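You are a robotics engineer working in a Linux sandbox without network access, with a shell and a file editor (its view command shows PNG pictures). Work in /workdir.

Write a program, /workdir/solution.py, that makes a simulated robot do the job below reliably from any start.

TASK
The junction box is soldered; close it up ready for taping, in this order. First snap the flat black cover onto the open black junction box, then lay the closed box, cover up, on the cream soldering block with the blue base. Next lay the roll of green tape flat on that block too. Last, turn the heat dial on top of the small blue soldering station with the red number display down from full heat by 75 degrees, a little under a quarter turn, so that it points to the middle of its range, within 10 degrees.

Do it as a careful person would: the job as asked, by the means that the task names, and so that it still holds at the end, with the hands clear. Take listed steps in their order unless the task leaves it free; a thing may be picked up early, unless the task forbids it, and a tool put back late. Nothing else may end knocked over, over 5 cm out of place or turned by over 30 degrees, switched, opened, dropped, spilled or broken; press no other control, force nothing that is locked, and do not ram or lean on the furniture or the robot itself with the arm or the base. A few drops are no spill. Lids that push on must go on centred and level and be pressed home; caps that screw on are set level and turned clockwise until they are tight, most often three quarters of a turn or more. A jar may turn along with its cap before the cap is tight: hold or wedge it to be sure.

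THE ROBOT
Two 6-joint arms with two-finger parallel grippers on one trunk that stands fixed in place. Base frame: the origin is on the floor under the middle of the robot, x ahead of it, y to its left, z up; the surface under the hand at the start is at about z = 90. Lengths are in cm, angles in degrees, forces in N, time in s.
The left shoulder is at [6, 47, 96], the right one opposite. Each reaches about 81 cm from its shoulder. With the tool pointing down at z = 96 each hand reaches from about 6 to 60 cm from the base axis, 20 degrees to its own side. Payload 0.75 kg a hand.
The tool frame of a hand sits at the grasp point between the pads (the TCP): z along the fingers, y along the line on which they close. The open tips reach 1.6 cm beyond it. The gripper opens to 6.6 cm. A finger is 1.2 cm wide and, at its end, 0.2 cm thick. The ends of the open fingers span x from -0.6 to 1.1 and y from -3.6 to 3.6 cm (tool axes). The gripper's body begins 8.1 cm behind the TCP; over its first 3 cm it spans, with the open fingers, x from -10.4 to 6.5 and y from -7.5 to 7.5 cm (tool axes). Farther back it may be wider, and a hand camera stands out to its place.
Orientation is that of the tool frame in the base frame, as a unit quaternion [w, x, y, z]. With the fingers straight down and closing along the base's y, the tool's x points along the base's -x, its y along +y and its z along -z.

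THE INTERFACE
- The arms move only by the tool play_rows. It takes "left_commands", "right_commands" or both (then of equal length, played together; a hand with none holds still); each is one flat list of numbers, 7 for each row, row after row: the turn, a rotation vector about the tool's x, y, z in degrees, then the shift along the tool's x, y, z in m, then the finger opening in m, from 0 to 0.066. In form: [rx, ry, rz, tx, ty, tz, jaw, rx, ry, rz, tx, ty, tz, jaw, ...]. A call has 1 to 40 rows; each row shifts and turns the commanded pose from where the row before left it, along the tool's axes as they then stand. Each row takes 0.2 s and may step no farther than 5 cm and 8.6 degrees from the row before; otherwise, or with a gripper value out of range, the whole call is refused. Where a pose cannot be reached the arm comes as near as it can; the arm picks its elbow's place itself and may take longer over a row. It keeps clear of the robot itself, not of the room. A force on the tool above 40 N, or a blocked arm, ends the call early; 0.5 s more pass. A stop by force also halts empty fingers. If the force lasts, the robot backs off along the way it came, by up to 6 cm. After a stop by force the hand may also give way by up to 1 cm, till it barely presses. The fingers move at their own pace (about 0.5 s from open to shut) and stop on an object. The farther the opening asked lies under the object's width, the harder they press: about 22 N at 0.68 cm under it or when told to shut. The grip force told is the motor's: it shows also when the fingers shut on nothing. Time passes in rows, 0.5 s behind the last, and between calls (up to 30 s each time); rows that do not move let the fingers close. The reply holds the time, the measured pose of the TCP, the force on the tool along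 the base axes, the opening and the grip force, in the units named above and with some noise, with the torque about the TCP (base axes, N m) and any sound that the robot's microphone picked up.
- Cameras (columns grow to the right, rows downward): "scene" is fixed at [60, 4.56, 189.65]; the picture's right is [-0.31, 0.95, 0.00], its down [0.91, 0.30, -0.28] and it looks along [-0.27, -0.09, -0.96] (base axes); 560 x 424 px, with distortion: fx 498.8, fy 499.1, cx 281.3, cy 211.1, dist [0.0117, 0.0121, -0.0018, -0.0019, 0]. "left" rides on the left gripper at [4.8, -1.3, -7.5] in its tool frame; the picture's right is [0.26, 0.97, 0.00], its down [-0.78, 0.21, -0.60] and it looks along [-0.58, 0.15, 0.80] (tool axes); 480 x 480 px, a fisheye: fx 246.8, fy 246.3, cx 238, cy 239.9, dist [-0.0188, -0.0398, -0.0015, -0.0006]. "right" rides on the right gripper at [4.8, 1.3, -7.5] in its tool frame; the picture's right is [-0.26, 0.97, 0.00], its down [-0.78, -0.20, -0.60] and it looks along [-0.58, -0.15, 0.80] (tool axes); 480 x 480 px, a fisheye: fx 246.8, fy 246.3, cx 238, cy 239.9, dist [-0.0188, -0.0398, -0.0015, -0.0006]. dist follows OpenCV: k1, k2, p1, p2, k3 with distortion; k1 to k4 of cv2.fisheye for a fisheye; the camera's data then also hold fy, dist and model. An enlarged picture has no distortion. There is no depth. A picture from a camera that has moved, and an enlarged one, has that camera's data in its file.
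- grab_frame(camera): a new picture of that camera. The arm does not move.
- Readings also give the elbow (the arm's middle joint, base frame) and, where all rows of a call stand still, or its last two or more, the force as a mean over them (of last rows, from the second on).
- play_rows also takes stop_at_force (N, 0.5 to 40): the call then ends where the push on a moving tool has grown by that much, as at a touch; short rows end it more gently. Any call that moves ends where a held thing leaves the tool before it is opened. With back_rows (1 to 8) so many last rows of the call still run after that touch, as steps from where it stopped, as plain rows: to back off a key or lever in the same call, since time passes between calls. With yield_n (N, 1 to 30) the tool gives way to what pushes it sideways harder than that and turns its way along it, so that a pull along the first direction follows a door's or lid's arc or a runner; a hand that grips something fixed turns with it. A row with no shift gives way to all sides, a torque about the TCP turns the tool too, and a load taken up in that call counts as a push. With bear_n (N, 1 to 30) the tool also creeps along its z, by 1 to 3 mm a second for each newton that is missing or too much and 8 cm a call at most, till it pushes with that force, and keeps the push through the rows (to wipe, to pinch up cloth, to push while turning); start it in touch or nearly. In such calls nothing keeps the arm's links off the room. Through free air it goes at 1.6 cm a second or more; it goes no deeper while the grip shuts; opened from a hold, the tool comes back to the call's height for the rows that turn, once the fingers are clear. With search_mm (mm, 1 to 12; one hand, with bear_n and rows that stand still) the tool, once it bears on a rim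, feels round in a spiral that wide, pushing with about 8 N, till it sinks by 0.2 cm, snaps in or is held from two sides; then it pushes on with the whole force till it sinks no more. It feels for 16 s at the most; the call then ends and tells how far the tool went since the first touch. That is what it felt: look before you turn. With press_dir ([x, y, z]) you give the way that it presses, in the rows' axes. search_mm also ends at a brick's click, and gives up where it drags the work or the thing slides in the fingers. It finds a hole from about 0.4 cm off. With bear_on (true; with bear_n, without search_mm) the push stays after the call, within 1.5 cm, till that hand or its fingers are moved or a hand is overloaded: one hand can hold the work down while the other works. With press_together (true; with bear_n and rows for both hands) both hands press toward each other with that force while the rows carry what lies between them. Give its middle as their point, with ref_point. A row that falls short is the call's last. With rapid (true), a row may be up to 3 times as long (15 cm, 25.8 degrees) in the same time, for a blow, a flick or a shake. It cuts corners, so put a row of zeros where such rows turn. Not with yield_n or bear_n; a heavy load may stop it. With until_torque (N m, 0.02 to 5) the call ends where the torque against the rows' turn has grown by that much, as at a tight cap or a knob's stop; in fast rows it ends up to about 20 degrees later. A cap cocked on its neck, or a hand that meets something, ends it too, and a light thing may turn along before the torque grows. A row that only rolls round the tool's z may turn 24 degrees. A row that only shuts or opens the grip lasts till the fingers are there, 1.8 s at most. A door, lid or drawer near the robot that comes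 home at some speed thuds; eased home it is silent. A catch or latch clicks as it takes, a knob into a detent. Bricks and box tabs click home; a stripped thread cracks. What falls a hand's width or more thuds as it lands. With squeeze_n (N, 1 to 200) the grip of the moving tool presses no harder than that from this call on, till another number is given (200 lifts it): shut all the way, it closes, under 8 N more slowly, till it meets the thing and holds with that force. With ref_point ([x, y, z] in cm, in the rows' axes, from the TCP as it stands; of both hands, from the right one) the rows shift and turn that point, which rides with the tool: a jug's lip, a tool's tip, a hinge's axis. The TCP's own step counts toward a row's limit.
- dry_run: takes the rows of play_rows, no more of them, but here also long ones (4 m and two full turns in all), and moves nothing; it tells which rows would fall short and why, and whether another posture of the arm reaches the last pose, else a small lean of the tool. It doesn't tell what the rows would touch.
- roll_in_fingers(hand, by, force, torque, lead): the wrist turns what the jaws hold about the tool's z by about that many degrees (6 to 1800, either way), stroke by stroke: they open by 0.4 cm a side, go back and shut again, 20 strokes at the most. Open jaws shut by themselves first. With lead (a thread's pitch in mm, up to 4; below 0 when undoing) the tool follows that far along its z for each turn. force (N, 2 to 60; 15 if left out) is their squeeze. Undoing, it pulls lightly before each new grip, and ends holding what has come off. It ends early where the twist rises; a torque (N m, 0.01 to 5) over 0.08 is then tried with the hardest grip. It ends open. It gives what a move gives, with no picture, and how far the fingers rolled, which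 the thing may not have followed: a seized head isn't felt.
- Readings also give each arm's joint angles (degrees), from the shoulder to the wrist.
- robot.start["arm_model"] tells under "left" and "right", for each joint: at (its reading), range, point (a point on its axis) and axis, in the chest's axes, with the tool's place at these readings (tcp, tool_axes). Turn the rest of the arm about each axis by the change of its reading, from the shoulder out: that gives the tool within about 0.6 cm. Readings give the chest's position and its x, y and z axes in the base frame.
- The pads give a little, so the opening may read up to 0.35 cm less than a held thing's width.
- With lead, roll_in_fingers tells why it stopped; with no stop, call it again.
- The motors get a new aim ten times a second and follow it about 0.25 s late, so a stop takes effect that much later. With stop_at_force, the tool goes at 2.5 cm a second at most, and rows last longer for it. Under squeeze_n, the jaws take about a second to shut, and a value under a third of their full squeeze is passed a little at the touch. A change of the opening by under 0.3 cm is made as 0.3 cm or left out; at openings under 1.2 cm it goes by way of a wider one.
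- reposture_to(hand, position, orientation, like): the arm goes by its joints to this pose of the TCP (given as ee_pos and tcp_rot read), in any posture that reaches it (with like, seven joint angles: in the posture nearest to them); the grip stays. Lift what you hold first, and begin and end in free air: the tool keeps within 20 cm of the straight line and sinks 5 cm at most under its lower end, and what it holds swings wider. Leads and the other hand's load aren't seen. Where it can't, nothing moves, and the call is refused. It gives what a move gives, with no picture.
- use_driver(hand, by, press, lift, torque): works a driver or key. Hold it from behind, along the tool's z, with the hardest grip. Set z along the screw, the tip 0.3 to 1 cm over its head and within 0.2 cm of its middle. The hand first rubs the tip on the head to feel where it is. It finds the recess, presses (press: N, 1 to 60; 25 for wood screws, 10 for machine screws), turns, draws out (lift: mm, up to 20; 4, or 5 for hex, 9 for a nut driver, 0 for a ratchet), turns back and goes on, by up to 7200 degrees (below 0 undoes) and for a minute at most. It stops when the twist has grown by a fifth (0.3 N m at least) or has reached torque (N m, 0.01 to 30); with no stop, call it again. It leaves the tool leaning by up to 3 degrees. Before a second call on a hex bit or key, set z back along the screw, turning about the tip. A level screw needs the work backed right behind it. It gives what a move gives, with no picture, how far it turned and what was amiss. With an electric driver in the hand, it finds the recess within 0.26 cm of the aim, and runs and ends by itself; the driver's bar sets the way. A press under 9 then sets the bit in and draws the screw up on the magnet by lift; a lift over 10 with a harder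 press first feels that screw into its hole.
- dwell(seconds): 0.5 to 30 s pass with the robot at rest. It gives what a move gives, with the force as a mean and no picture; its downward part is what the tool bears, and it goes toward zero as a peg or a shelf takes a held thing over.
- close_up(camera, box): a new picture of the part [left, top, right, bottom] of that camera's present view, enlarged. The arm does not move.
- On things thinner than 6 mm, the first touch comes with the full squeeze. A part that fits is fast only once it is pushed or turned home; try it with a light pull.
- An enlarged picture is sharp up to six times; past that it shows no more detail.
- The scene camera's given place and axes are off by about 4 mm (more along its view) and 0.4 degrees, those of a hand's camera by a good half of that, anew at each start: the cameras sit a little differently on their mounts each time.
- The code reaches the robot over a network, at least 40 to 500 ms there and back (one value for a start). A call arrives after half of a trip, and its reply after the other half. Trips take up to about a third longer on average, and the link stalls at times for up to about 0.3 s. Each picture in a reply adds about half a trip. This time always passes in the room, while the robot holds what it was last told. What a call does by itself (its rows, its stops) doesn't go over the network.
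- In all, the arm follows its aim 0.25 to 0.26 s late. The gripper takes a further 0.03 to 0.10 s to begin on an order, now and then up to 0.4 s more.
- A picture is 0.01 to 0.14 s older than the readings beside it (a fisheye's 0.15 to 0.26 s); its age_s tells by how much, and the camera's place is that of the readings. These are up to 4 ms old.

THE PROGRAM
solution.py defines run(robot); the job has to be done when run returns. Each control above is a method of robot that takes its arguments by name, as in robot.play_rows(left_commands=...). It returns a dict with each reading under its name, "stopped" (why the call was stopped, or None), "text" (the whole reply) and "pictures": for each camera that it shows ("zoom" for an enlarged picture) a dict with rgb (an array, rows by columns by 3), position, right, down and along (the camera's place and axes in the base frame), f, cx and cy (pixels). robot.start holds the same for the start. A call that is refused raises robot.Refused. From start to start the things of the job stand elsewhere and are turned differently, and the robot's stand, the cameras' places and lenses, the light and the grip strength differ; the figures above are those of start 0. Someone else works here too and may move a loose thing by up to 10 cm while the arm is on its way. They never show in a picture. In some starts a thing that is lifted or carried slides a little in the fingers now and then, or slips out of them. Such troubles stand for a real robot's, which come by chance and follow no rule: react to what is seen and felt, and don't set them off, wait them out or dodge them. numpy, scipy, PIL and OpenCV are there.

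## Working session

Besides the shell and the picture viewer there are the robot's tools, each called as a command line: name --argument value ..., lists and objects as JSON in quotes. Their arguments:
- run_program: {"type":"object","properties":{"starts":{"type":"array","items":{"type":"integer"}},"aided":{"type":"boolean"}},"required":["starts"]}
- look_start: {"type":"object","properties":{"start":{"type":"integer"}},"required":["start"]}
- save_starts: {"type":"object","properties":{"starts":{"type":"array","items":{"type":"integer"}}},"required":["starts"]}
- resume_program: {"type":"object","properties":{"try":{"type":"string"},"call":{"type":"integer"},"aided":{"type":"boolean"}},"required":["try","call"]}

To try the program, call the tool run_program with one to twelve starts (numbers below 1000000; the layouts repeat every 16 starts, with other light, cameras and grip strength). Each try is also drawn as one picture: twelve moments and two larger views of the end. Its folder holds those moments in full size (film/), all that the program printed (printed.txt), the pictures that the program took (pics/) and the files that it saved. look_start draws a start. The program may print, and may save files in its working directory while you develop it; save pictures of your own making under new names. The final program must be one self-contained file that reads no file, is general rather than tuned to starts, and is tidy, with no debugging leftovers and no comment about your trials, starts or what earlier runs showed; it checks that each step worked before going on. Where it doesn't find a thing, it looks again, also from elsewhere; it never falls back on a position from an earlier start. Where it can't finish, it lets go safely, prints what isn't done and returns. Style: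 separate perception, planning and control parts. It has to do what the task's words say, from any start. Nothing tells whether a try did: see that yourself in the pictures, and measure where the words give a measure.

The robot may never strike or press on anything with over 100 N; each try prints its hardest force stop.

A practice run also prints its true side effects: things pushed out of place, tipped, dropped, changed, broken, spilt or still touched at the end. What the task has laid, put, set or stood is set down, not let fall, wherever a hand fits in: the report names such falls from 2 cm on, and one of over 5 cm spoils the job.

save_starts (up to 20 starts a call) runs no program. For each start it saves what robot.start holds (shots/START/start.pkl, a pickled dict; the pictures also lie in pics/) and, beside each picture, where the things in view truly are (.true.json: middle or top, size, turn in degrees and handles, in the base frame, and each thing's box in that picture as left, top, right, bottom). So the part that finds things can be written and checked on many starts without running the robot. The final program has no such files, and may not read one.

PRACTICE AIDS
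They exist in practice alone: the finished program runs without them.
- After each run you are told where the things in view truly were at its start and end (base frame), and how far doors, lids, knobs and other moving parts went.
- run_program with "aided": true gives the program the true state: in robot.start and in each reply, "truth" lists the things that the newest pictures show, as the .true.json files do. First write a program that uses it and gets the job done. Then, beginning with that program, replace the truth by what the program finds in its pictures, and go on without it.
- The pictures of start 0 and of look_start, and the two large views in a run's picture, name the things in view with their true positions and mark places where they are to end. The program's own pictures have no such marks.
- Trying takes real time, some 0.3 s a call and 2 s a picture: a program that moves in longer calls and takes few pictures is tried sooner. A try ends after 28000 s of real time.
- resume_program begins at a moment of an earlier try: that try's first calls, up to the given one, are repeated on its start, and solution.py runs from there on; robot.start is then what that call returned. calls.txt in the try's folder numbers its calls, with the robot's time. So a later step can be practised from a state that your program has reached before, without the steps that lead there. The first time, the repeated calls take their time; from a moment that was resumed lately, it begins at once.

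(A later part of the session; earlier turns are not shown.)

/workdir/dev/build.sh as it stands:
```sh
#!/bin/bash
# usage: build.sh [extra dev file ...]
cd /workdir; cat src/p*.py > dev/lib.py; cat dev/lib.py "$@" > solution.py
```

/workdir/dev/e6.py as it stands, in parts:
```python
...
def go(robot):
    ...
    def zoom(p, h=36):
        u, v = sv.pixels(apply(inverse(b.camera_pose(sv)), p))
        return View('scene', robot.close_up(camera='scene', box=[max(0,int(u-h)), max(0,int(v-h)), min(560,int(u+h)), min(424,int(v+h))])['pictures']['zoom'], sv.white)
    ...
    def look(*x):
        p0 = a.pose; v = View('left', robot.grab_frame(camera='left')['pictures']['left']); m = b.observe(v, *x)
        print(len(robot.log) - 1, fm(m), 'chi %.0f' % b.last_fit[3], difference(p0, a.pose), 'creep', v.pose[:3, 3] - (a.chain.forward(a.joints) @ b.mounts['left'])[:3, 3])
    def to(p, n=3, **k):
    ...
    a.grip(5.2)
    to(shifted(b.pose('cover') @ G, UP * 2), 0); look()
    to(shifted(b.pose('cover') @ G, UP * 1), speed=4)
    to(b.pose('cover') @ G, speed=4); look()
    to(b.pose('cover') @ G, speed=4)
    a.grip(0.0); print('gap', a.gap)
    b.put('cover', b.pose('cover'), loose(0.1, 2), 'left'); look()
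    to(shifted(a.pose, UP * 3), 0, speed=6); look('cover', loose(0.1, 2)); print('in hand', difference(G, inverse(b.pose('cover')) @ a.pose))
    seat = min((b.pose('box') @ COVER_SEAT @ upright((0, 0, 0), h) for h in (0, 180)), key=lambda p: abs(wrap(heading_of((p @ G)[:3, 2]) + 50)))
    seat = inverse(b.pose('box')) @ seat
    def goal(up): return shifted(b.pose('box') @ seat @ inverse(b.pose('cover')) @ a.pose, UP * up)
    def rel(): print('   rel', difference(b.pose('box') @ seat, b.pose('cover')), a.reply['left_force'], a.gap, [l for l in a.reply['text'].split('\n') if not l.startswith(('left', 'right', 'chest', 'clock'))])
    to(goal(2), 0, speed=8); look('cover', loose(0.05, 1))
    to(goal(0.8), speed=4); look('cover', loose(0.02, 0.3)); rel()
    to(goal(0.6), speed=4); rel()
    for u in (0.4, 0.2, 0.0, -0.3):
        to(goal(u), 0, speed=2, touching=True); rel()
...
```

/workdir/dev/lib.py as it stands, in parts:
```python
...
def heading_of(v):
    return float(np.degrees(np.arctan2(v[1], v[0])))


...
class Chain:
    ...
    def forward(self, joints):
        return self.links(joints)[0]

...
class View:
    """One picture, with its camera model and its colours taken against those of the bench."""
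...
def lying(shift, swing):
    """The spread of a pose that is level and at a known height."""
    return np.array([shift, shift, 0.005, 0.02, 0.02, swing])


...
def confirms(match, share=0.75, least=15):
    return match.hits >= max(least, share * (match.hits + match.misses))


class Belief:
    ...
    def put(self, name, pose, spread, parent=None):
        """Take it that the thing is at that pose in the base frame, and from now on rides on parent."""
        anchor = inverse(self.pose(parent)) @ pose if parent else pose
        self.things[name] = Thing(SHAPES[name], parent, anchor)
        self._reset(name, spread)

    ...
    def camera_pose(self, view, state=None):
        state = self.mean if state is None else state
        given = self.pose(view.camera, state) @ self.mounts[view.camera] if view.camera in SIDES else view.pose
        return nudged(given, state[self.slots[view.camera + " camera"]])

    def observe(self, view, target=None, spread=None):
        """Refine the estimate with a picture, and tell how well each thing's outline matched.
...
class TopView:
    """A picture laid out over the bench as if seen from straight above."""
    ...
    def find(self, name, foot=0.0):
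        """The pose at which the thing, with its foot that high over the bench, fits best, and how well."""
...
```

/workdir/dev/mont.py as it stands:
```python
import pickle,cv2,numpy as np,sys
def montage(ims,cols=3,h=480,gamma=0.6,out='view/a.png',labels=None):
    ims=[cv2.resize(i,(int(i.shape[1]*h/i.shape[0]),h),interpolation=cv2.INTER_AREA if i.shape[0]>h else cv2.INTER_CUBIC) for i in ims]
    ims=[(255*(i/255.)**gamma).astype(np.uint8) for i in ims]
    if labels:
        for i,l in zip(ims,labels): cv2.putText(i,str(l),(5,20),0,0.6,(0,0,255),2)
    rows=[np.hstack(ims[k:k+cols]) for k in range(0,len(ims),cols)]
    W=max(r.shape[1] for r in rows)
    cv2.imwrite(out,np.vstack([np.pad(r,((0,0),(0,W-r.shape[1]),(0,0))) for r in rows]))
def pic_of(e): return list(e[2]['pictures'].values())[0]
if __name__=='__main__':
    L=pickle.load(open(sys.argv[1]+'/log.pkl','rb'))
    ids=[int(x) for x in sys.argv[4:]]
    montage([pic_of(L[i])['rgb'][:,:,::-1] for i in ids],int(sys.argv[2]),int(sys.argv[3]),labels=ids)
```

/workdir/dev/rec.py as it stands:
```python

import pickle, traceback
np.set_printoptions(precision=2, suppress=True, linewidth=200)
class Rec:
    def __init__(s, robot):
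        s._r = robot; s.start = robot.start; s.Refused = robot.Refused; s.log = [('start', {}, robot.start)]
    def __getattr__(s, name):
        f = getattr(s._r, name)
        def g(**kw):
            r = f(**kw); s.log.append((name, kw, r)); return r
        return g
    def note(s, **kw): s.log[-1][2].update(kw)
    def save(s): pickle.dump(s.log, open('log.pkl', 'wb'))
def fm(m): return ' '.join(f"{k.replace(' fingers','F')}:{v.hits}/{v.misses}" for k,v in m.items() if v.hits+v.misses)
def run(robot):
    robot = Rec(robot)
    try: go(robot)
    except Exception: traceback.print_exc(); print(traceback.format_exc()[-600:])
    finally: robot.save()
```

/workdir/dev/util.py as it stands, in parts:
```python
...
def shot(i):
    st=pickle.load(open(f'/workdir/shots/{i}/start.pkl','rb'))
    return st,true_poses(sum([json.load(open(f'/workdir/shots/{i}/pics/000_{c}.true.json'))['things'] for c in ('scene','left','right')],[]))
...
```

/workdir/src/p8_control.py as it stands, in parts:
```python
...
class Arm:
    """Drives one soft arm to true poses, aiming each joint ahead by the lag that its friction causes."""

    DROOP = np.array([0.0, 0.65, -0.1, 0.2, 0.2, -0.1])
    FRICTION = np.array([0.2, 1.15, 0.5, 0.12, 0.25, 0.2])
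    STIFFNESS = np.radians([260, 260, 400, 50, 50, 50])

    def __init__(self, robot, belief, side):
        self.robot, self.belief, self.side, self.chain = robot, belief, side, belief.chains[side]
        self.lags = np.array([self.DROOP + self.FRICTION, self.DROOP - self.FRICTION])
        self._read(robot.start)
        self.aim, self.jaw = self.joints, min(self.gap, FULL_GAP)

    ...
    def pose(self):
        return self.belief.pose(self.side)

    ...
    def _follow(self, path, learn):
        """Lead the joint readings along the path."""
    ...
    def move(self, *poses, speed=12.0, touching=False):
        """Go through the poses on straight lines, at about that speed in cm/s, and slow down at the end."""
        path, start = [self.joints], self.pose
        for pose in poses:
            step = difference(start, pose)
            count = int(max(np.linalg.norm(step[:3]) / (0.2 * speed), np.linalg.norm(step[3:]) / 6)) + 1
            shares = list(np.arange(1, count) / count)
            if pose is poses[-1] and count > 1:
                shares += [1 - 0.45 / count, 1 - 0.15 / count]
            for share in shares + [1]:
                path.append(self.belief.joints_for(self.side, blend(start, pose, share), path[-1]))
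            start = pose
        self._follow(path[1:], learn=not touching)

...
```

View /workdir/view/a.png

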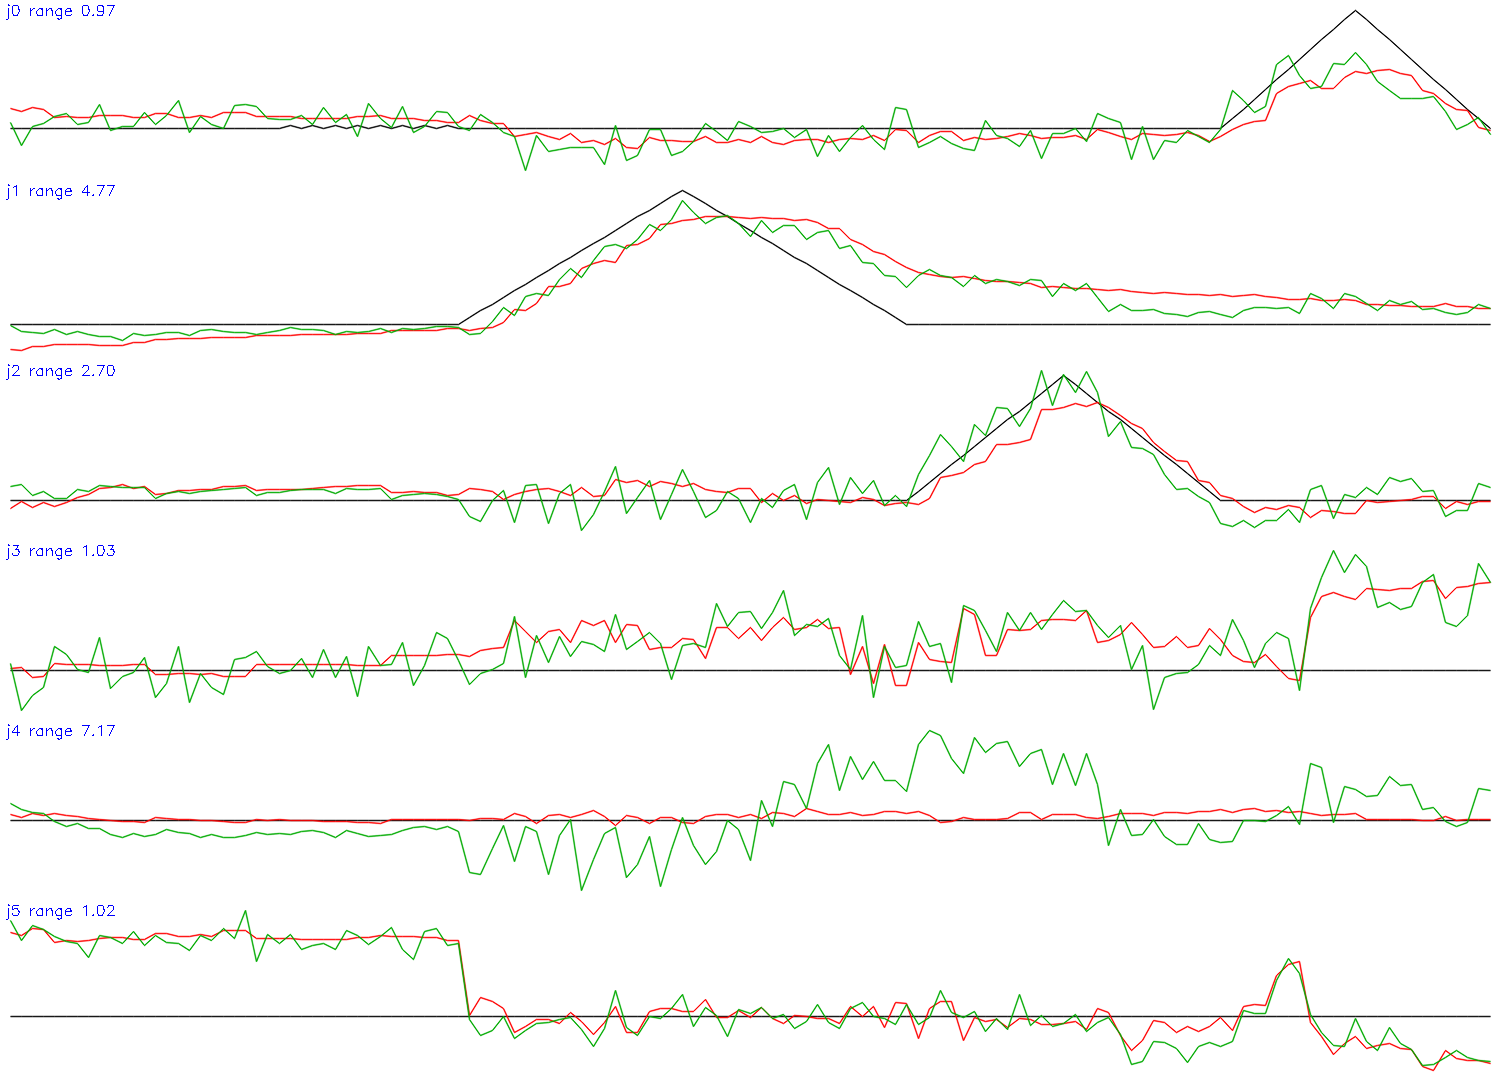

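```bash
cd /workdir && python3 - <<'EOF'
s=open('src/p8_control.py').read()
s=s.replace("self._follow(path[1:], learn=not touching)","self._follow(path[1:], learn=speed <= 6 and not touching)")
s=s.replace("DROOP = np.array([0.0, 0.65, -0.1, 0.2, 0.2, -0.1])","DROOP = np.array([0.0, 0.6, -0.1, 0.2, 0.2, 0.0])")
s=s.replace("FRICTION = np.array([0.2, 1.15, 0.5, 0.12, 0.25, 0.2])","FRICTION = np.array([0.15, 1.25, 0.5, 0.1, 0.25, 0.1])")
open('src/p8_control.py','w').write(s)
s=open('dev/e6.py').read()
s=s.replace("    seat = min(","""    if not confirms(b.observe(zoom(b.pose('box')[:3, 3]), 'box')['box']):
        print('box moved'); sv = View('scene', robot.grab_frame(camera='scene')['pictures']['scene']); b.put('box', TopView(sv, b.camera_pose(sv)).find('box')[0], lying(0.5, 5)); print(fm(b.observe(zoom(b.pose('box')[:3, 3]), 'box')))
    seat = min(""")
s=s.replace(", 'creep', v.pose[:3, 3] - (a.chain.forward(a.joints) @ b.mounts['left'])[:3, 3])",")")
open('dev/e6.py','w').write(s)
EOF
dev/build.sh dev/rec.py dev/e6.py; python3 - <<'EOF'
import sys; sys.path.insert(0,'/workdir/dev')
from util import *
for i in range(16):
    st,tp=shot(i); print(i,' '.join(f"{k}({p[0,3]:.1f},{p[1,3]:.1f},{heading_of(p[:3,0]):.0f})" for k,p in tp.items()))
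EOF
```

```text
0 box(40.6,0.8,-167) cover(32.0,4.0,-90) tape(43.8,25.3,168) block(57.5,14.7,-91) station(68.0,-15.0,0)
1 box(40.8,2.0,-131) cover(32.0,4.0,-90) tape(39.9,18.7,-178) block(54.0,14.0,-92) station(68.0,-15.0,0)
2 box(38.9,-1.4,13) cover(32.0,-1.0,-90) tape(41.0,11.8,-81) block(57.3,11.4,79) station(68.0,-20.0,0)
3 box(42.0,18.2,165) cover(32.0,9.0,-90) tape(41.1,34.1,-26) block(59.3,20.7,82) station(68.0,-10.0,0)
4 box(38.0,-2.2,-59) cover(32.0,-6.0,-90) tape(39.8,8.6,88) block(57.6,8.3,-171) station(68.0,-25.0,0)
5 box(43.3,3.6,-67) cover(37.0,4.0,-90) tape(45.5,12.8,96) block(59.0,14.0,-92) station(73.0,-15.0,0)
6 box(36.1,0.1,93) cover(32.0,4.0,-90) tape(41.0,18.8,106) block(54.0,14.0,-92) station(68.0,-15.0,0)
7 box(38.5,6.8,75) cover(32.0,9.0,-90) tape(45.5,25.3,-143) block(61.0,24.1,-99) station(68.0,-10.0,0)
8 box(43.1,4.9,142) cover(32.0,4.0,-90) tape(31.7,11.7,95) block(57.9,16.7,86) station(68.0,-15.0,0)
9 box(38.8,3.6,-92) cover(32.0,4.0,-90) tape(41.4,12.8,-95) block(54.0,14.0,-92) station(68.0,-15.0,0)
10 box(35.2,-8.2,20) cover(37.0,-1.0,-90) tape(42.6,24.4,81) block(59.0,9.0,-92) station(73.0,-20.0,0)
11 box(44.0,0.8,71) cover(37.0,-1.0,-90) tape(46.0,11.0,-90) block(59.0,9.0,-92) station(73.0,-20.0,0)
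12 box(37.7,6.2,106) cover(32.0,4.0,-90) tape(40.6,16.8,17) block(58.1,17.2,-88) station(68.0,-15.0,0)
13 box(40.1,1.9,75) cover(32.0,4.0,-90) tape(40.8,21.8,77) block(56.9,19.1,-74) station(68.0,-15.0,0)
14 box(39.4,5.4,169) cover(32.0,4.0,-90) tape(41.3,18.9,88) block(54.0,14.0,-92) station(68.0,-15.0,0)
15 box(41.3,4.1,-106) cover(32.0,4.0,-90) tape(41.0,16.0,-90) block(59.3,18.0,75) station(68.0,-15.0,0)
```

run_program --starts '[9,13,5]' --aided true

```text
start 9: the program ran to its end; ended at 79 s after 55 calls; force stops 0; side effects: none; picture: runs/011_start9/film.png
truly, at the start (base frame, cm): middle junction box middle [38.8, 2.9, 90.8], turned -92.0 degrees; soldering block top [54.0, 14.0, 92.0], turned -92.0 degrees; insulating tape middle [41.4, 12.8, 90.9], turned -95.0 degrees; soldering heat dial middle [68.0, -15.0, 98.5], turned to 75.0 degrees (shut -75.0, open 75.0); flux dish middle [32.0, 20.0, 91.4], turned -90.0 degrees; middle junction box lid middle [32.0, 4.0, 90.3], turned -90.0 degrees; soldering iron cord middle [40.1, -17.2, 90.8]; soldering iron middle [48.7, -8.3, 95.0], turned -90.0 degrees; soldering iron stand middle [50.7, -8.5, 93.6], turned -90.0 degrees; soldering block middle [54.0, 14.0, 91.0], turned -92.0 degrees; soldering tip cleaner middle [54.5, -1.5, 92.1], turned -90.0 degrees; grey bench drawer middle [40.2, 15.0, 73.9], slid to 0.0 (shut 0.0, open 36.0); test button middle [60.5, 37.5, 105.6], slid to -0.0 (shut 0.0, open 0.5)
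truly, at the end (base frame, cm): middle junction box middle [38.4, 3.3, 90.8], turned -91.0 degrees; soldering block top [54.0, 14.0, 92.0], turned -92.0 degrees; insulating tape middle [41.4, 12.8, 90.9], turned -95.0 degrees; soldering heat dial middle [68.0, -15.0, 98.5], turned to 75.0 degrees (shut -75.0, open 75.0); flux dish middle [32.0, 20.0, 91.4], turned -90.0 degrees; middle junction box lid middle [38.4, 4.1, 91.8], turned -91.0 degrees; soldering block middle [54.0, 14.0, 91.0], turned -92.0 degrees; soldering iron middle [48.7, -8.3, 95.0], turned -90.0 degrees; grey bench drawer middle [40.2, 15.0, 73.9], slid to 0.0 (shut 0.0, open 36.0); soldering tip cleaner middle [54.5, -1.5, 92.1], turned -90.0 degrees; soldering iron stand middle [50.7, -8.5, 93.6], turned -90.0 degrees; soldering iron cord middle [40.1, -17.2, 90.8]; test button middle [60.5, 37.5, 105.6], slid to -0.0 (shut 0.0, open 0.5); cell tester power switch middle [60.5, 43.5, 105.7], turned to 8.0 degrees (shut 8.0, open -8.0); cell tester drawer middle [60.2, 47.5, 93.1], slid to 0.0 (shut 0.0, open 16.5)
truly, parts that move: soldering heat dial turns from -75 (shut) to 75 (open) degrees: 75 at the start, 75 to 75 on the way, 75 at the end; grey bench drawer slides from 0 (shut) to 360 (open) mm: 0 at the start, 0 to 0 on the way, 0 at the end; test button slides from 0 (shut) to 5 (open) mm: -0 at the start, -0 to -0 on the way, -0 at the end; cell tester power switch turns from 8 (shut) to -8 (open) degrees: 8 at the start, 8 to 8 on the way, 8 at the end; cell tester drawer slides from 0 (shut) to 165 (open) mm: 0 at the start, 0 to 0 on the way, 0 at the end
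1  0.   -0.01]
20 leftF:45/0 rightF:1/2 box:36/0 cover:65/0 tape:4/0 block:16/0 chi 10 [ 0.05 -0.19 -0.06  0.04  0.04 -0.1 ]
   err [ 0.04 -0.01  0.01]
gap 3.77
23 leftF:27/0 rightF:1/2 box:39/0 cover:52/0 block:16/0 chi 8 [-0.01 -0.02  0.04 -0.04 -0.02  0.06]
   err [ 0.01 -0.08 -0.07]
25 leftF:22/0 rightF:1/0 box:52/0 cover:52/0 tape:9/2 block:18/0 chi 5 [ 0.08  0.04  0.   -0.08  0.07  0.08]
in hand [-0.06 -0.01 -0.01 -0.35  0.39 -0.2 ]
   err [-0.04  0.   -0.4 ]
28 leftF:23/0 box:26/0 cover:45/0 tape:29/4 block:30/0 chi 6 [ 0.15  0.23 -0.04 -0.07 -0.02  0.26]
   err [ 0.1  -0.14 -0.33] [ 0.04  0.02 -0.23] [-0.15 -0.01  0.08] [ 0.23 -0.09  0.09]
33 leftF:24/0 box:24/0 cover:34/0 tape:29/5 block:31/0 chi 5 [ 0.06  0.02 -0.05 -0.08  0.09 -0.05]
   rel [-0.06 -0.2   0.9  -0.41  0.26 -0.02] [-15.3, 14.7, -3.1] 3.77 []
   err [-0.    0.04 -0.03] [-0.09 -0.   -0.13] [-0.14  0.03 -0.09] [-0.01 -0.02  0.1 ]
   rel [-0.02  0.01  0.7  -0.08 -0.1   0.09] [-3.2, 2.1, -7.2] 3.77 []
   err [ 0.02 -0.01  0.04]
   rel [-0.02 -0.02  0.44 -0.06  0.24  0.16] [0.2, -2.5, 4.0] 3.77 []
   err [-0.06  0.01  0.13]
   rel [ 0.    0.06  0.33 -0.11  0.06 -0.07] [-2.2, 2.2, 2.5] 3.77 []
   err [-0.02 -0.05  0.23]
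   rel [-0.05  0.01  0.23 -0.25  0.24  0.04] [1.8, -2.9, 6.5] 3.77 []
   err [ 0.04 -0.16  0.51]
   rel [-0.18 -0.05  0.2  -0.36  0.58  0.31] [3.7, -3.7, 9.2] 3.77 []
42 leftF:25/0 box:23/0 cover:45/0 tape:16/20 block:30/0 chi 12 [ 0.16  0.14 -0.07 -0.02 -0.03  0.19]
   rel [-0.05 -0.04  0.21 -0.63  0.6   0.15] [3.7, -3.7, 9.2] 3.77 []
   rel [-0.15 -0.03  0.19 -0.29  0.69  0.32] [3.0, -4.0, 5.6] 3.77 []
   rel [ 0.07  0.12  0.09 -0.08  0.26  0.12] [3.4, -2.3, 10.3] 3.77 ['heard: snap']
   rel [0.2  0.2  0.06 0.04 0.03 0.26] [12.7, -13.4, 20.4] 3.77 []
   rel [ 0.38  0.37  0.07  0.19 -0.31  0.15] [14.8, -15.9, 27.5] 3.77 []
47 leftF:27/0 box:2/0 cover:28/0 tape:37/2 block:30/0 chi 2 [-0.05 -0.05  0.01 -0.03 -0.   -0.03]
   rel [0.31 0.37 0.07 0.04 0.24 0.61] [14.8, -15.9, 27.5] 3.77 []
   rel [0.36 0.4  0.1  0.27 0.25 0.79] [9.9, -9.3, 2.8] 3.77 []
50 leftF:46/0 rightF:3/0 cover:35/0 tape:38/2 block:30/0 chi 2 [ 0.03  0.01 -0.   -0.09  0.04 -0.09]
   err [-0.18  0.05 -0.2 ]
52 leftF:40/0 box:1/3 cover:25/0 tape:25/5 block:28/0 chi 2 [-0.02 -0.01  0.   -0.05 -0.05 -0.12]
   rel [ 0.36  0.41  0.1  -0.04  0.28  0.82] [-0.2, 1.7, -8.6] 5.18 []
   err [-0.17  0.15  0.58]
54 leftF:28/0 rightF:1/0 box:0/2 cover:1/0 tape:39/1 block:27/0 chi 5 [ 0.06 -0.07 -0.06 -0.04  0.05  0.02]

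start 13: the program ran to its end; ended at 82 s after 59 calls; force stops 0; side effects: none; picture: runs/011_start13/film.png
truly, at the start (base frame, cm): middle junction box middle [40.3, 2.6, 90.8], turned 75.0 degrees; soldering block top [56.9, 19.1, 92.0], turned -74.0 degrees; insulating tape middle [40.8, 21.8, 90.9], turned 77.0 degrees; soldering heat dial middle [68.0, -15.0, 98.5], turned to 75.0 degrees (shut -75.0, open 75.0); middle junction box lid middle [32.0, 4.0, 90.3], turned -90.0 degrees; flux dish middle [32.0, 20.0, 91.4], turned -90.0 degrees; soldering iron middle [48.7, -8.3, 95.0], turned -90.0 degrees; soldering iron cord middle [40.1, -17.2, 90.8]; soldering iron stand middle [50.7, -8.5, 93.6], turned -90.0 degrees; soldering tip cleaner middle [54.5, -1.5, 92.1], turned -90.0 degrees; soldering block middle [56.9, 19.1, 91.0], turned -74.0 degrees; test button middle [60.5, 37.5, 105.6], slid to -0.0 (shut 0.0, open 0.5); cell tester power switch middle [60.5, 43.5, 105.7], turned to 8.0 degrees (shut 8.0, open -8.0); grey bench drawer middle [40.2, 15.0, 73.9], slid to 0.0 (shut 0.0, open 36.0)
truly, at the end (base frame, cm): middle junction box middle [40.0, 3.0, 90.8], turned 75.0 degrees; soldering block top [56.9, 19.1, 92.0], turned -74.0 degrees; insulating tape middle [40.8, 21.8, 90.9], turned 77.0 degrees; soldering heat dial middle [68.0, -15.0, 98.5], turned to 75.0 degrees (shut -75.0, open 75.0); flux dish middle [32.0, 20.0, 91.4], turned -90.0 degrees; middle junction box lid middle [39.8, 2.2, 91.8], turned -106.0 degrees; soldering block middle [56.9, 19.1, 91.0], turned -74.0 degrees; soldering iron middle [48.7, -8.3, 95.0], turned -90.0 degrees; soldering tip cleaner middle [54.5, -1.5, 92.1],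 turned -90.0 degrees; grey bench drawer middle [40.2, 15.0, 73.9], slid to 0.0 (shut 0.0, open 36.0); soldering iron stand middle [50.7, -8.5, 93.6], turned -90.0 degrees; soldering iron cord middle [40.1, -17.2, 90.8]; test button middle [60.5, 37.5, 105.6], slid to -0.0 (shut 0.0, open 0.5); cell tester power switch middle [60.5, 43.5, 105.7], turned to 8.0 degrees (shut 8.0, open -8.0); cell tester drawer middle [60.2, 47.5, 93.1], slid to 0.0 (shut 0.0, open 16.5)
truly, parts that move: soldering heat dial turns from -75 (shut) to 75 (open) degrees: 75 at the start, 75 to 75 on the way, 75 at the end; test button slides from 0 (shut) to 5 (open) mm: -0 at the start, -0 to -0 on the way, -0 at the end; cell tester power switch turns from 8 (shut) to -8 (open) degrees: 8 at the start, 8 to 8 on the way, 8 at the end; grey bench drawer slides from 0 (shut) to 360 (open) mm: 0 at the start, 0 to 0 on the way, 0 at the end; cell tester drawer slides from 0 (shut) to 165 (open) mm: 0 at the start, 0 to 0 on the way, 0 at the end
-0.01  0.03  0.08] [0.01 0.03 0.08] [0.02 0.01 0.09] [ 0.02 -0.    0.08]
21 leftF:50/0 rightF:3/0 box:27/0 cover:91/0 chi 5 [-0.12 -0.15  0.08  0.12 -0.05 -0.06]
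   err [ 0.1  -0.04  0.08] [ 0.1  -0.15  0.07] [-0.06  0.11  0.07] [-0.05  0.1   0.08]
gap 3.77
27 leftF:26/0 box:26/0 cover:73/0 chi 5 [-0.06  0.    0.05  0.07  0.01  0.  ]
   err [ 0.04 -0.02 -0.2 ]
29 leftF:23/0 box:44/0 cover:73/0 chi 2 [ 0.03  0.04  0.02  0.09  0.   -0.03]
in hand [ 0.05 -0.03 -0.08 -0.8   0.05  0.06]
   err [-0.01  0.08 -0.87]
32 leftF:21/0 rightF:4/0 box:35/0 cover:47/0 chi 4 [ 0.27  0.11 -0.04  0.03  0.03 -0.06]
   err [ 0.11  0.03 -0.09] [ 0.08  0.06 -0.06] [-0.05 -0.05 -0.04] [-0.07 -0.03 -0.01]
37 leftF:21/0 rightF:5/0 box:35/0 cover:45/0 chi 2 [ 0.    0.02  0.03 -0.05  0.05 -0.06]
   rel [-0.05  0.03  0.76 -0.01 -0.11 -0.07] [18.3, -20.0, 0.9] 3.77 []
   err [ 0.08 -0.04 -0.4 ] [ 0.11 -0.06 -0.14] [ 0.07 -0.04  0.22] [-0.01 -0.01 -0.42]
   rel [-0.01  0.02  0.18  0.41 -0.18  0.18] [-4.4, 8.5, 5.0] 3.77 []
   err [-0.08 -0.02  0.03]
   rel [-0.04  0.07  0.44 -0.15  0.16 -0.11] [18.7, -18.3, 0.9] 3.77 []
   err [-0.03  0.02  0.02]
   rel [ 0.01  0.04  0.22  0.25  0.15 -0.2 ] [-9.1, 8.2, 3.0] 3.77 []
   err [-0.01  0.    0.2 ]
   rel [-0.01  0.02  0.2   0.25  0.15 -0.2 ] [-6.9, 7.8, 5.2] 3.77 []
   err [ 0.01 -0.08  0.49]
   rel [-0.08 -0.03  0.19  0.02  0.34  0.02] [2.6, -1.4, 11.3] 3.77 []
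46 leftF:22/0 rightF:5/0 box:34/1 cover:43/0 chi 2 [ 0.04  0.04  0.01 -0.05  0.1  -0.06]
   rel [-0.05 -0.05  0.16 -0.11  0.29 -0.18] [2.6, -1.4, 11.3] 3.77 []
   rel [-0.08  0.01  0.14 -0.11  0.47 -0.47] [15.1, -15.6, 10.6] 3.77 []
   rel [ 0.03  0.09  0.06 -0.14  0.04 -0.53] [8.0, -8.1, 13.5] 3.77 ['heard: snap']
   rel [ 0.14  0.19  0.06  0.   -0.19 -0.47] [12.5, -13.1, 19.9] 3.77 []
   rel [ 0.23  0.32  0.05  0.33 -0.45 -0.72] [8.1, -8.9, 27.7] 3.77 []
51 leftF:23/0 rightF:6/0 box:2/0 cover:36/0 chi 1 [-0.01 -0.01  0.01 -0.01  0.08 -0.08]
   rel [ 0.2   0.3   0.05  0.28 -0.26 -0.21] [8.1, -8.9, 27.7] 3.77 []
   rel [ 0.25  0.36  0.09  0.25 -0.48 -0.15] [-3.2, 3.5, -1.0] 3.77 []
54 leftF:45/0 rightF:7/0 box:5/0 cover:45/0 chi 1 [ 0.03  0.03 -0.01  0.01 -0.   -0.06]
   err [-0.04  0.12  0.09]
56 leftF:33/0 rightF:7/0 box:3/1 cover:38/0 chi 5 [-0.01  0.02  0.02 -0.04 -0.09 -0.12]
   rel [ 0.24  0.35  0.08  0.29 -0.1  -0.17] [-2.0, 3.3, -9.1] 5.19 []
   err [-0.15  0.25  0.27]
58 leftF:29/1 rightF:2/1 box:16/0 cover:1/0 tape:7/3 block:13/0 chi 94 [-0.14  0.24  0.04 -0.09 -0.27 -0.49]

start 5: the program ran to its end; ended at 69 s after 41 calls; force stops 1, the hardest at 40 N; side effects: jbox is still touched; picture: runs/011_start5/film.png
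truly, at the start (base frame, cm): middle junction box middle [43.6, 2.9, 90.8], turned -67.0 degrees; soldering block top [59.0, 14.0, 92.0], turned -92.0 degrees; insulating tape middle [45.5, 12.8, 90.9], turned 96.0 degrees; soldering heat dial middle [73.0, -15.0, 98.5], turned to 75.0 degrees (shut -75.0, open 75.0); flux dish middle [37.0, 20.0, 91.4], turned -90.0 degrees; middle junction box lid middle [37.0, 4.0, 90.3], turned -90.0 degrees; soldering iron cord middle [45.1, -17.2, 90.8]; soldering iron middle [53.7, -8.3, 95.0], turned -90.0 degrees; soldering block middle [59.0, 14.0, 91.0], turned -92.0 degrees; soldering iron stand middle [55.7, -8.5, 93.6], turned -90.0 degrees; soldering tip cleaner middle [59.5, -1.5, 92.1], turned -90.0 degrees; grey bench drawer middle [45.2, 15.0, 73.9], slid to 0.0 (shut 0.0, open 36.0); test button middle [65.5, 37.5, 105.6], slid to -0.0 (shut 0.0, open 0.5); cell tester power switch middle [65.5, 43.5, 105.7], turned to 8.0 degrees (shut 8.0, open -8.0)
truly, at the end (base frame, cm): middle junction box middle [61.2, 23.5, 93.5], turned -88.0 degrees; soldering block top [59.0, 14.0, 92.0], turned -92.0 degrees; insulating tape middle [46.0, 15.8, 90.9], turned 127.0 degrees; soldering heat dial middle [73.0, -15.0, 98.5], turned to 75.0 degrees (shut -75.0, open 75.0); soldering block middle [59.0, 14.0, 91.0], turned -92.0 degrees; flux dish middle [37.0, 20.0, 91.4], turned -90.0 degrees; soldering tip cleaner middle [59.5, -1.5, 92.1], turned -90.0 degrees; cell tester cord middle [86.7, 21.2, 90.8]; cell tester middle [68.5, 47.5, 97.5], turned -90.0 degrees; grey bench drawer middle [45.2, 15.0, 73.9], slid to 0.0 (shut 0.0, open 36.0); middle junction box lid middle [37.0, 4.0, 90.3], turned -90.0 degrees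; soldering iron stand middle [55.7, -8.5, 93.6], turned -90.0 degrees; soldering iron middle [53.7, -8.3, 95.0], turned -90.0 degrees; soldering station cord middle [92.1, -0.6, 91.0]; cell tester plug middle [100.3, 16.0, 98.5], turned -90.0 degrees; soldering station middle [76.5, -15.0, 95.1], turned -90.0 degrees
truly, parts that move: soldering heat dial turns from -75 (shut) to 75 (open) degrees: 75 at the start, 75 to 75 on the way, 75 at the end; grey bench drawer slides from 0 (shut) to 360 (open) mm: 0 at the start, 0 to 0 on the way, 0 at the end; test button slides from 0 (shut) to 5 (open) mm: -0 at the start, -0 to -0 on the way, -0 at the end; cell tester power switch turns from 8 (shut) to -8 (open) degrees: 8 at the start, 8 to 8 on the way, 8 at the end; cell tester drawer slides from 0 (shut) to 165 (open) mm: 0 at the start, 0 to 0 on the way, 0 at the end
21] [-0.08 -0.06 -0.04] [ 0.01  0.06 -0.03]
   err [0.12 0.02 0.03] [-0.02 -0.03  0.05] [-0.02 -0.22  0.19] [-0.04 -0.21  0.16]
21 leftF:46/0 box:41/0 cover:1/0 tape:32/2 block:22/0 chi 2 [-0.05  0.    0.07 -0.03 -0.02  0.  ]
   err [-0.11 -0.07 -0.02] [-0.05  0.03  0.03] [ 0.26 -0.05  0.27] [ 0.1  -0.05  0.02]
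gap 3.52
27 leftF:19/0 box:27/1 cover:5/0 tape:30/4 block:24/0 chi 5 [ 0.02 -0.04  0.    0.02  0.13  0.03]
   err [-0.23  0.15 -0.26]
29 leftF:23/0 box:4/8 cover:49/0 tape:31/1 block:35/0 chi 52 [-0.01 -0.02  0.01 -0.02  0.01  0.06]
in hand [-0.53 -0.05 -0.36  1.83  7.36  0.07]
box moved
box:15/103 block:75/0
   err [-3.3   0.45  0.17]
34 leftF:15/0 box:17/0 cover:41/0 tape:1/2 block:30/6 chi 31 [ 0.48  0.33  0.43 -0.09  0.51 -0.47]
   err [-4.39  1.74  0.41] [-4.36  2.1  -0.26] [-4.27  2.12 -0.47] [-4.24  2.1  -0.3 ]
39 leftF:11/0 box:10/14 cover:45/0 block:29/0 chi 78 [-0.14 -0.16 -0.31  0.3  -0.35  0.29]
   rel [ 1.89  4.5   0.85 -1.79 -0.82  0.84] [-16.2, 5.8, 6.4] 3.48 []
Traceback (most recent call last):
  File "solution.py", line 731, in run
    try: go(robot)
         ~~^^^^^^^
  File "solution.py", line 778, in go
    to(goal(0.6), speed=4); rel()
    ~~^^^^^^^^^^^^^^^^^^^^
  File "solution.py", line 757, in to
    a.move(p, speed=4); e.append(a.pose[:3, 3] - p[:3, 3])
    ~~~~~~^^^^^^^^^^^^
  File "solution.py", line 697, in move
    self._follow(path[1:], learn=speed <= 6 and not touching)
    ~~~~~~~~~~~~^^^^^^^^^^^^^^^^^^^^^^^^^^^^^^^^^^^^^^^^^^^^^
  File "solution.py", line 681, in _follow
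    self._play(aims + [aim])
    ~~~~~~~~~~^^^^^^^^^^^^^^
  File "solution.py", line 668, in _play
    raise Setback(f"the {self.side} arm stopped: {trouble}")
<run_path>.Setback: the left arm stopped: stopped in row 7 (left hand): the force on the tool passed its limit at 40 N (the readings are from after the stop); the commanded pose is now the measured one
:3, 3])
    ~~~~~~^^^^^^^^^^^^
  File "solution.py", line 697, in move
    self._follow(path[1:], learn=speed <= 6 and not touching)
    ~~~~~~~~~~~~^^^^^^^^^^^^^^^^^^^^^^^^^^^^^^^^^^^^^^^^^^^^^
  File "solution.py", line 681, in _follow
    self._play(aims + [aim])
    ~~~~~~~~~~^^^^^^^^^^^^^^
  File "solution.py", line 668, in _play
    raise Setback(f"the {self.side} arm stopped: {trouble}")
<run_path>.Setback: the left arm stopped: stopped in row 7 (left hand): the force on the tool passed its limit at 40 N (the readings are from after the stop); the commanded pose is now the measured one
```

```bash
cd /workdir && python3 - <<'EOF'
import sys; sys.path.insert(0,'/workdir/dev')
from util import *
L=pickle.load(open('runs/011_start5/log.pkl','rb')); M=pickle.load(open('runs/011_start9/log.pkl','rb'))
for t in M[-1][2]['truth']: print(t)
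print([ (k,v) for e in M for k,v in e[2].items() if 'heard' in k])
montage([pic_of(e)['rgb'][:,:,::-1] for e in (L[5],L[6],M[55],M[42],M[52],M[54])],3,440,gamma=1)
EOF
```

```text
{'name': 'middle junction box', 'centre': [38.4, 3.3, 90.8], 'size': [8.5, 3.6, 1.7], 'yaw': -91.0, 'tilt': 0, 'foot_top_z': [90.0, 91.7]}
{'name': 'soldering block', 'top': [54.0, 14.0, 92.0], 'size': [20.0, 12.0], 'yaw': -92.0}
{'name': 'insulating tape', 'centre': [41.4, 12.8, 90.9], 'size': [6.2, 6.2, 1.9], 'yaw': -95.0, 'tilt': 0, 'foot_top_z': [90.0, 91.9]}
{'name': 'soldering heat dial', 'centre': [68.0, -15.0, 98.5], 'handles': [[68.0, -15.0, 99.1]], 'moves': 'turns', 'axis': [0.0, 0.0, -1.0], 'pivot': [68.0, -15.0, 97.5], 'now': 75.0, 'shut_open': [-75.0, 75.0]}
{'name': 'flux dish', 'centre': [32.0, 20.0, 91.4], 'size': [7.0, 6.8, 2.8], 'yaw': -90.0, 'tilt': 0, 'foot_top_z': [90.0, 92.8]}
{'name': 'middle junction box lid', 'centre': [38.4, 4.1, 91.8], 'size': [7.3, 3.9, 0.7], 'yaw': -91.0, 'tilt': 0, 'foot_top_z': [91.4, 92.1]}
{'name': 'soldering block', 'centre': [54.0, 14.0, 91.0], 'size': [23.0, 15.0, 2.0], 'yaw': -92.0, 'tilt': 0, 'foot_top_z': [90.0, 92.0]}
{'name': 'soldering iron', 'centre': [48.7, -8.3, 95.0], 'size': [2.2, 21.5, 2.2], 'yaw': -90.0, 'tilt': 13, 'foot_top_z': [93.7, 96.3]}
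{'name': 'grey bench drawer', 'centre': [40.2, 15.0, 73.9], 'handles': [[21.6, 15.0, 76.5]], 'moves': 'slides', 'axis': [-1.0, 0.0, 0.0], 'now': 0.0, 'shut_open': [0.0, 36.0]}
{'name': 'soldering tip cleaner', 'centre': [54.5, -1.5, 92.1], 'size': [5.2, 5.2, 4.2], 'yaw': -90.0, 'tilt': 0, 'foot_top_z': [90.0, 94.2]}
{'name': 'soldering iron stand', 'centre': [50.7, -8.5, 93.6], 'size': [6.0, 21.5, 7.2], 'yaw': -90.0, 'tilt': 0, 'foot_top_z': [90.0, 97.2]}
{'name': 'soldering iron cord', 'centre': [40.1, -17.2, 90.8], 'corners': [[63.9, -19.0, 92.0], [63.6, -18.6, 91.8], [26.0, -10.6, 90.2], [26.8, -19.6, 90.2]], 'top_z': 95.3}
{'name': 'test button', 'centre': [60.5, 37.5, 105.6], 'handles': [[60.5, 37.5, 106.2]], 'moves': 'slides', 'axis': [0.0, 0.0, -1.0], 'now': -0.0, 'shut_open': [0.0, 0.5]}
{'name': 'cell tester power switch', 'centre': [60.5, 43.5, 105.7], 'handles': [[61.6, 43.5, 106.3]], 'moves': 'turns', 'axis': [0.0, -1.0, 0.0], 'pivot': [60.5, 43.5, 105.5], 'now': 8.0, 'shut_open': [8.0, -8.0]}
{'name': 'cell tester drawer', 'centre': [60.2, 47.5, 93.1], 'handles': [[48.7, 47.5, 94.8]], 'moves': 'slides', 'axis': [-1.0, 0.0, 0.0], 'now': 0.0, 'shut_open': [0.0, 16.5]}
[('heard', 'snap')]
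```

View /workdir/view/a.png

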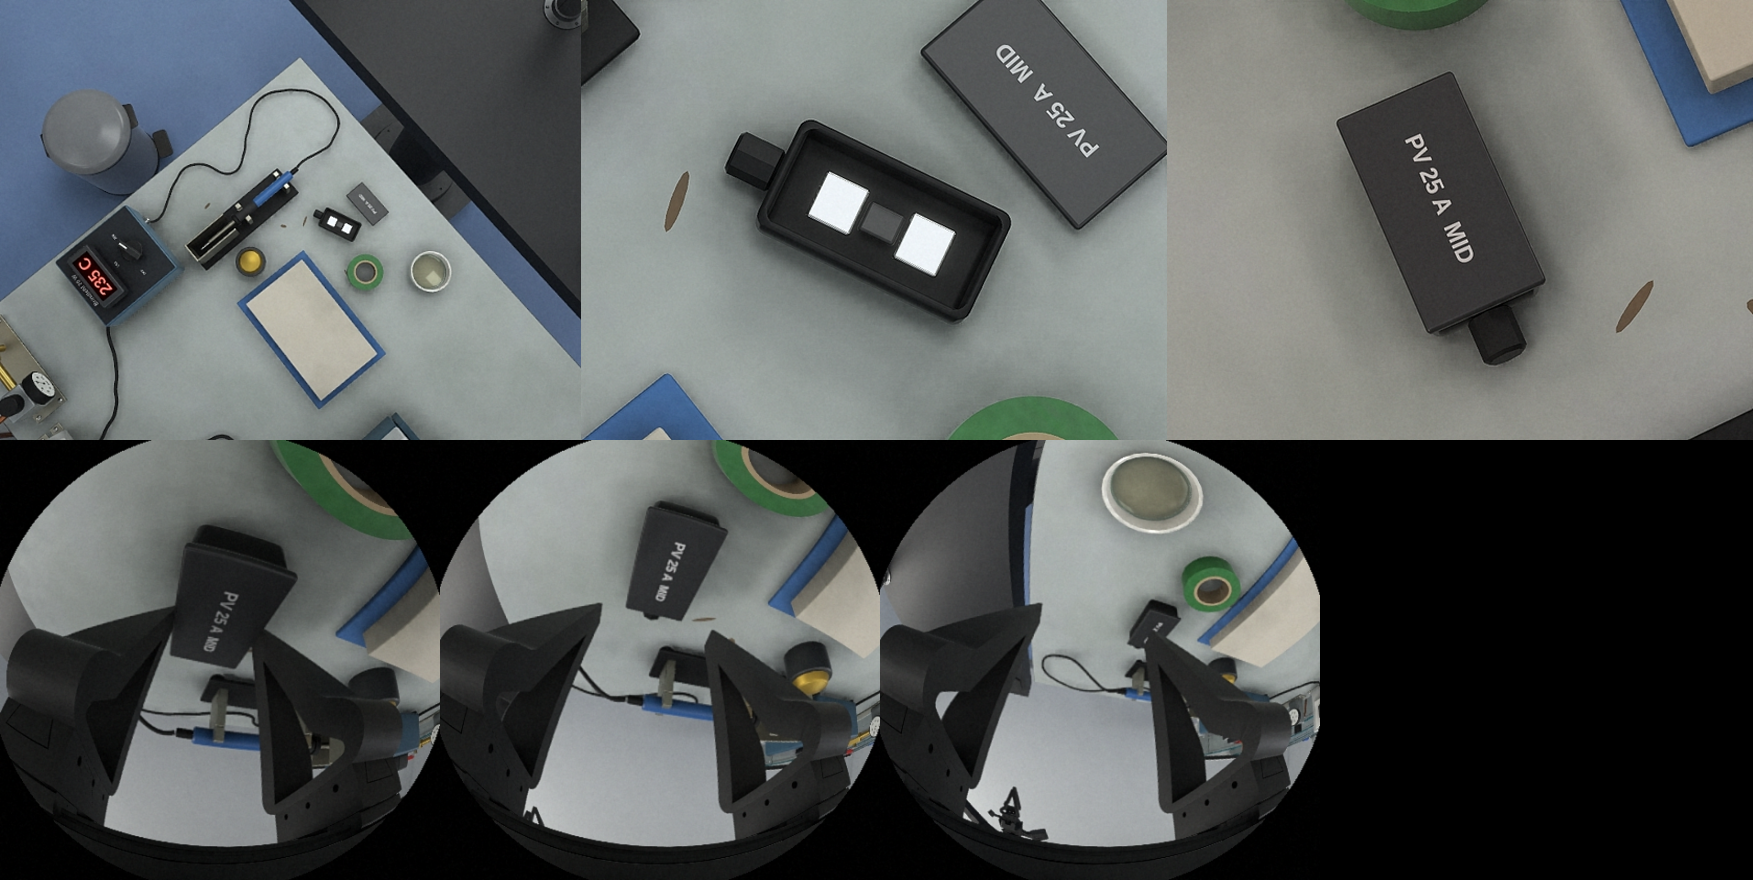

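save_starts --starts '[20,21,22,23,24,25,26,27,28,29,30,31,32,33,34,35,36,37,38,39]'

```text
shots/20: start.pkl, pics/000_scene.true.json, pics/000_right.true.json, pics/000_left.true.json
shots/21: start.pkl, pics/000_scene.true.json, pics/000_right.true.json, pics/000_left.true.json
shots/22: start.pkl, pics/000_scene.true.json, pics/000_right.true.json, pics/000_left.true.json
shots/23: start.pkl, pics/000_scene.true.json, pics/000_right.true.json, pics/000_left.true.json
shots/24: start.pkl, pics/000_scene.true.json, pics/000_right.true.json, pics/000_left.true.json
shots/25: start.pkl, pics/000_scene.true.json, pics/000_right.true.json, pics/000_left.true.json
shots/26: start.pkl, pics/000_scene.true.json, pics/000_right.true.json, pics/000_left.true.json
shots/27: start.pkl, pics/000_scene.true.json, pics/000_right.true.json, pics/000_left.true.json
shots/28: start.pkl, pics/000_scene.true.json, pics/000_right.true.json, pics/000_left.true.json
shots/29: start.pkl, pics/000_scene.true.json, pics/000_right.true.json, pics/000_left.true.json
shots/30: start.pkl, pics/000_scene.true.json, pics/000_right.true.json, pics/000_left.true.json
shots/31: start.pkl, pics/000_scene.true.json, pics/000_right.true.json, pics/000_left.true.json
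shots/32: start.pkl, pics/000_scene.true.json, pics/000_right.true.json, pics/000_left.true.json
shots/33: start.pkl, pics/000_scene.true.json, pics/000_right.true.json, pics/000_left.true.json
shots/34: start.pkl, pics/000_scene.true.json, pics/000_right.true.json, pics/000_left.true.json
shots/35: start.pkl, pics/000_scene.true.json, pics/000_right.true.json, pics/000_left.true.json
shots/36: start.pkl, pics/000_scene.true.json, pics/000_right.true.json, pics/000_left.true.json
shots/37: start.pkl, pics/000_scene.true.json, pics/000_right.true.json, pics/000_left.true.json
shots/38: start.pkl, pics/000_scene.true.json, pics/000_right.true.json, pics/000_left.true.json
shots/39: start.pkl, pics/000_scene.true.json, pics/000_right.true.json, pics/000_left.true.json
```

save_starts --starts '[40,41,42,43,44,45,46,47,48,49,50,51,52,53,54,55,56,57,58,59]'

```text
shots/40: start.pkl, pics/000_scene.true.json, pics/000_right.true.json, pics/000_left.true.json
shots/41: start.pkl, pics/000_scene.true.json, pics/000_right.true.json, pics/000_left.true.json
shots/42: start.pkl, pics/000_scene.true.json, pics/000_right.true.json, pics/000_left.true.json
shots/43: start.pkl, pics/000_scene.true.json, pics/000_right.true.json, pics/000_left.true.json
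shots/44: start.pkl, pics/000_scene.true.json, pics/000_right.true.json, pics/000_left.true.json
shots/45: start.pkl, pics/000_scene.true.json, pics/000_right.true.json, pics/000_left.true.json
shots/46: start.pkl, pics/000_scene.true.json, pics/000_right.true.json, pics/000_left.true.json
shots/47: start.pkl, pics/000_scene.true.json, pics/000_right.true.json, pics/000_left.true.json
shots/48: start.pkl, pics/000_scene.true.json, pics/000_right.true.json, pics/000_left.true.json
shots/49: start.pkl, pics/000_scene.true.json, pics/000_right.true.json, pics/000_left.true.json
shots/50: start.pkl, pics/000_scene.true.json, pics/000_right.true.json, pics/000_left.true.json
shots/51: start.pkl, pics/000_scene.true.json, pics/000_right.true.json, pics/000_left.true.json
shots/52: start.pkl, pics/000_scene.true.json, pics/000_right.true.json, pics/000_left.true.json
shots/53: start.pkl, pics/000_scene.true.json, pics/000_right.true.json, pics/000_left.true.json
shots/54: start.pkl, pics/000_scene.true.json, pics/000_right.true.json, pics/000_left.true.json
shots/55: start.pkl, pics/000_scene.true.json, pics/000_right.true.json, pics/000_left.true.json
shots/56: start.pkl, pics/000_scene.true.json, pics/000_right.true.json, pics/000_left.true.json
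shots/57: start.pkl, pics/000_scene.true.json, pics/000_right.true.json, pics/000_left.true.json
shots/58: start.pkl, pics/000_scene.true.json, pics/000_right.true.json, pics/000_left.true.json
shots/59: start.pkl, pics/000_scene.true.json, pics/000_right.true.json, pics/000_left.true.json
```

save_starts --starts '[60,61,62,63,64,65,66,67,68,69,70,71,72,73,74,75,76,77,78,79]'

```text
shots/60: start.pkl, pics/000_scene.true.json, pics/000_right.true.json, pics/000_left.true.json
shots/61: start.pkl, pics/000_scene.true.json, pics/000_right.true.json, pics/000_left.true.json
shots/62: start.pkl, pics/000_scene.true.json, pics/000_right.true.json, pics/000_left.true.json
shots/63: start.pkl, pics/000_scene.true.json, pics/000_right.true.json, pics/000_left.true.json
shots/64: start.pkl, pics/000_scene.true.json, pics/000_right.true.json, pics/000_left.true.json
shots/65: start.pkl, pics/000_scene.true.json, pics/000_right.true.json, pics/000_left.true.json
shots/66: start.pkl, pics/000_scene.true.json, pics/000_right.true.json, pics/000_left.true.json
shots/67: start.pkl, pics/000_scene.true.json, pics/000_right.true.json, pics/000_left.true.json
shots/68: start.pkl, pics/000_scene.true.json, pics/000_right.true.json, pics/000_left.true.json
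shots/69: start.pkl, pics/000_scene.true.json, pics/000_right.true.json, pics/000_left.true.json
shots/70: start.pkl, pics/000_scene.true.json, pics/000_right.true.json, pics/000_left.true.json
shots/71: start.pkl, pics/000_scene.true.json, pics/000_right.true.json, pics/000_left.true.json
shots/72: start.pkl, pics/000_scene.true.json, pics/000_right.true.json, pics/000_left.true.json
shots/73: start.pkl, pics/000_scene.true.json, pics/000_right.true.json, pics/000_left.true.json
shots/74: start.pkl, pics/000_scene.true.json, pics/000_right.true.json, pics/000_left.true.json
shots/75: start.pkl, pics/000_scene.true.json, pics/000_right.true.json, pics/000_left.true.json
shots/76: start.pkl, pics/000_scene.true.json, pics/000_right.true.json, pics/000_left.true.json
shots/77: start.pkl, pics/000_scene.true.json, pics/000_right.true.json, pics/000_left.true.json
shots/78: start.pkl, pics/000_scene.true.json, pics/000_right.true.json, pics/000_left.true.json
shots/79: start.pkl, pics/000_scene.true.json, pics/000_right.true.json, pics/000_left.true.json
```

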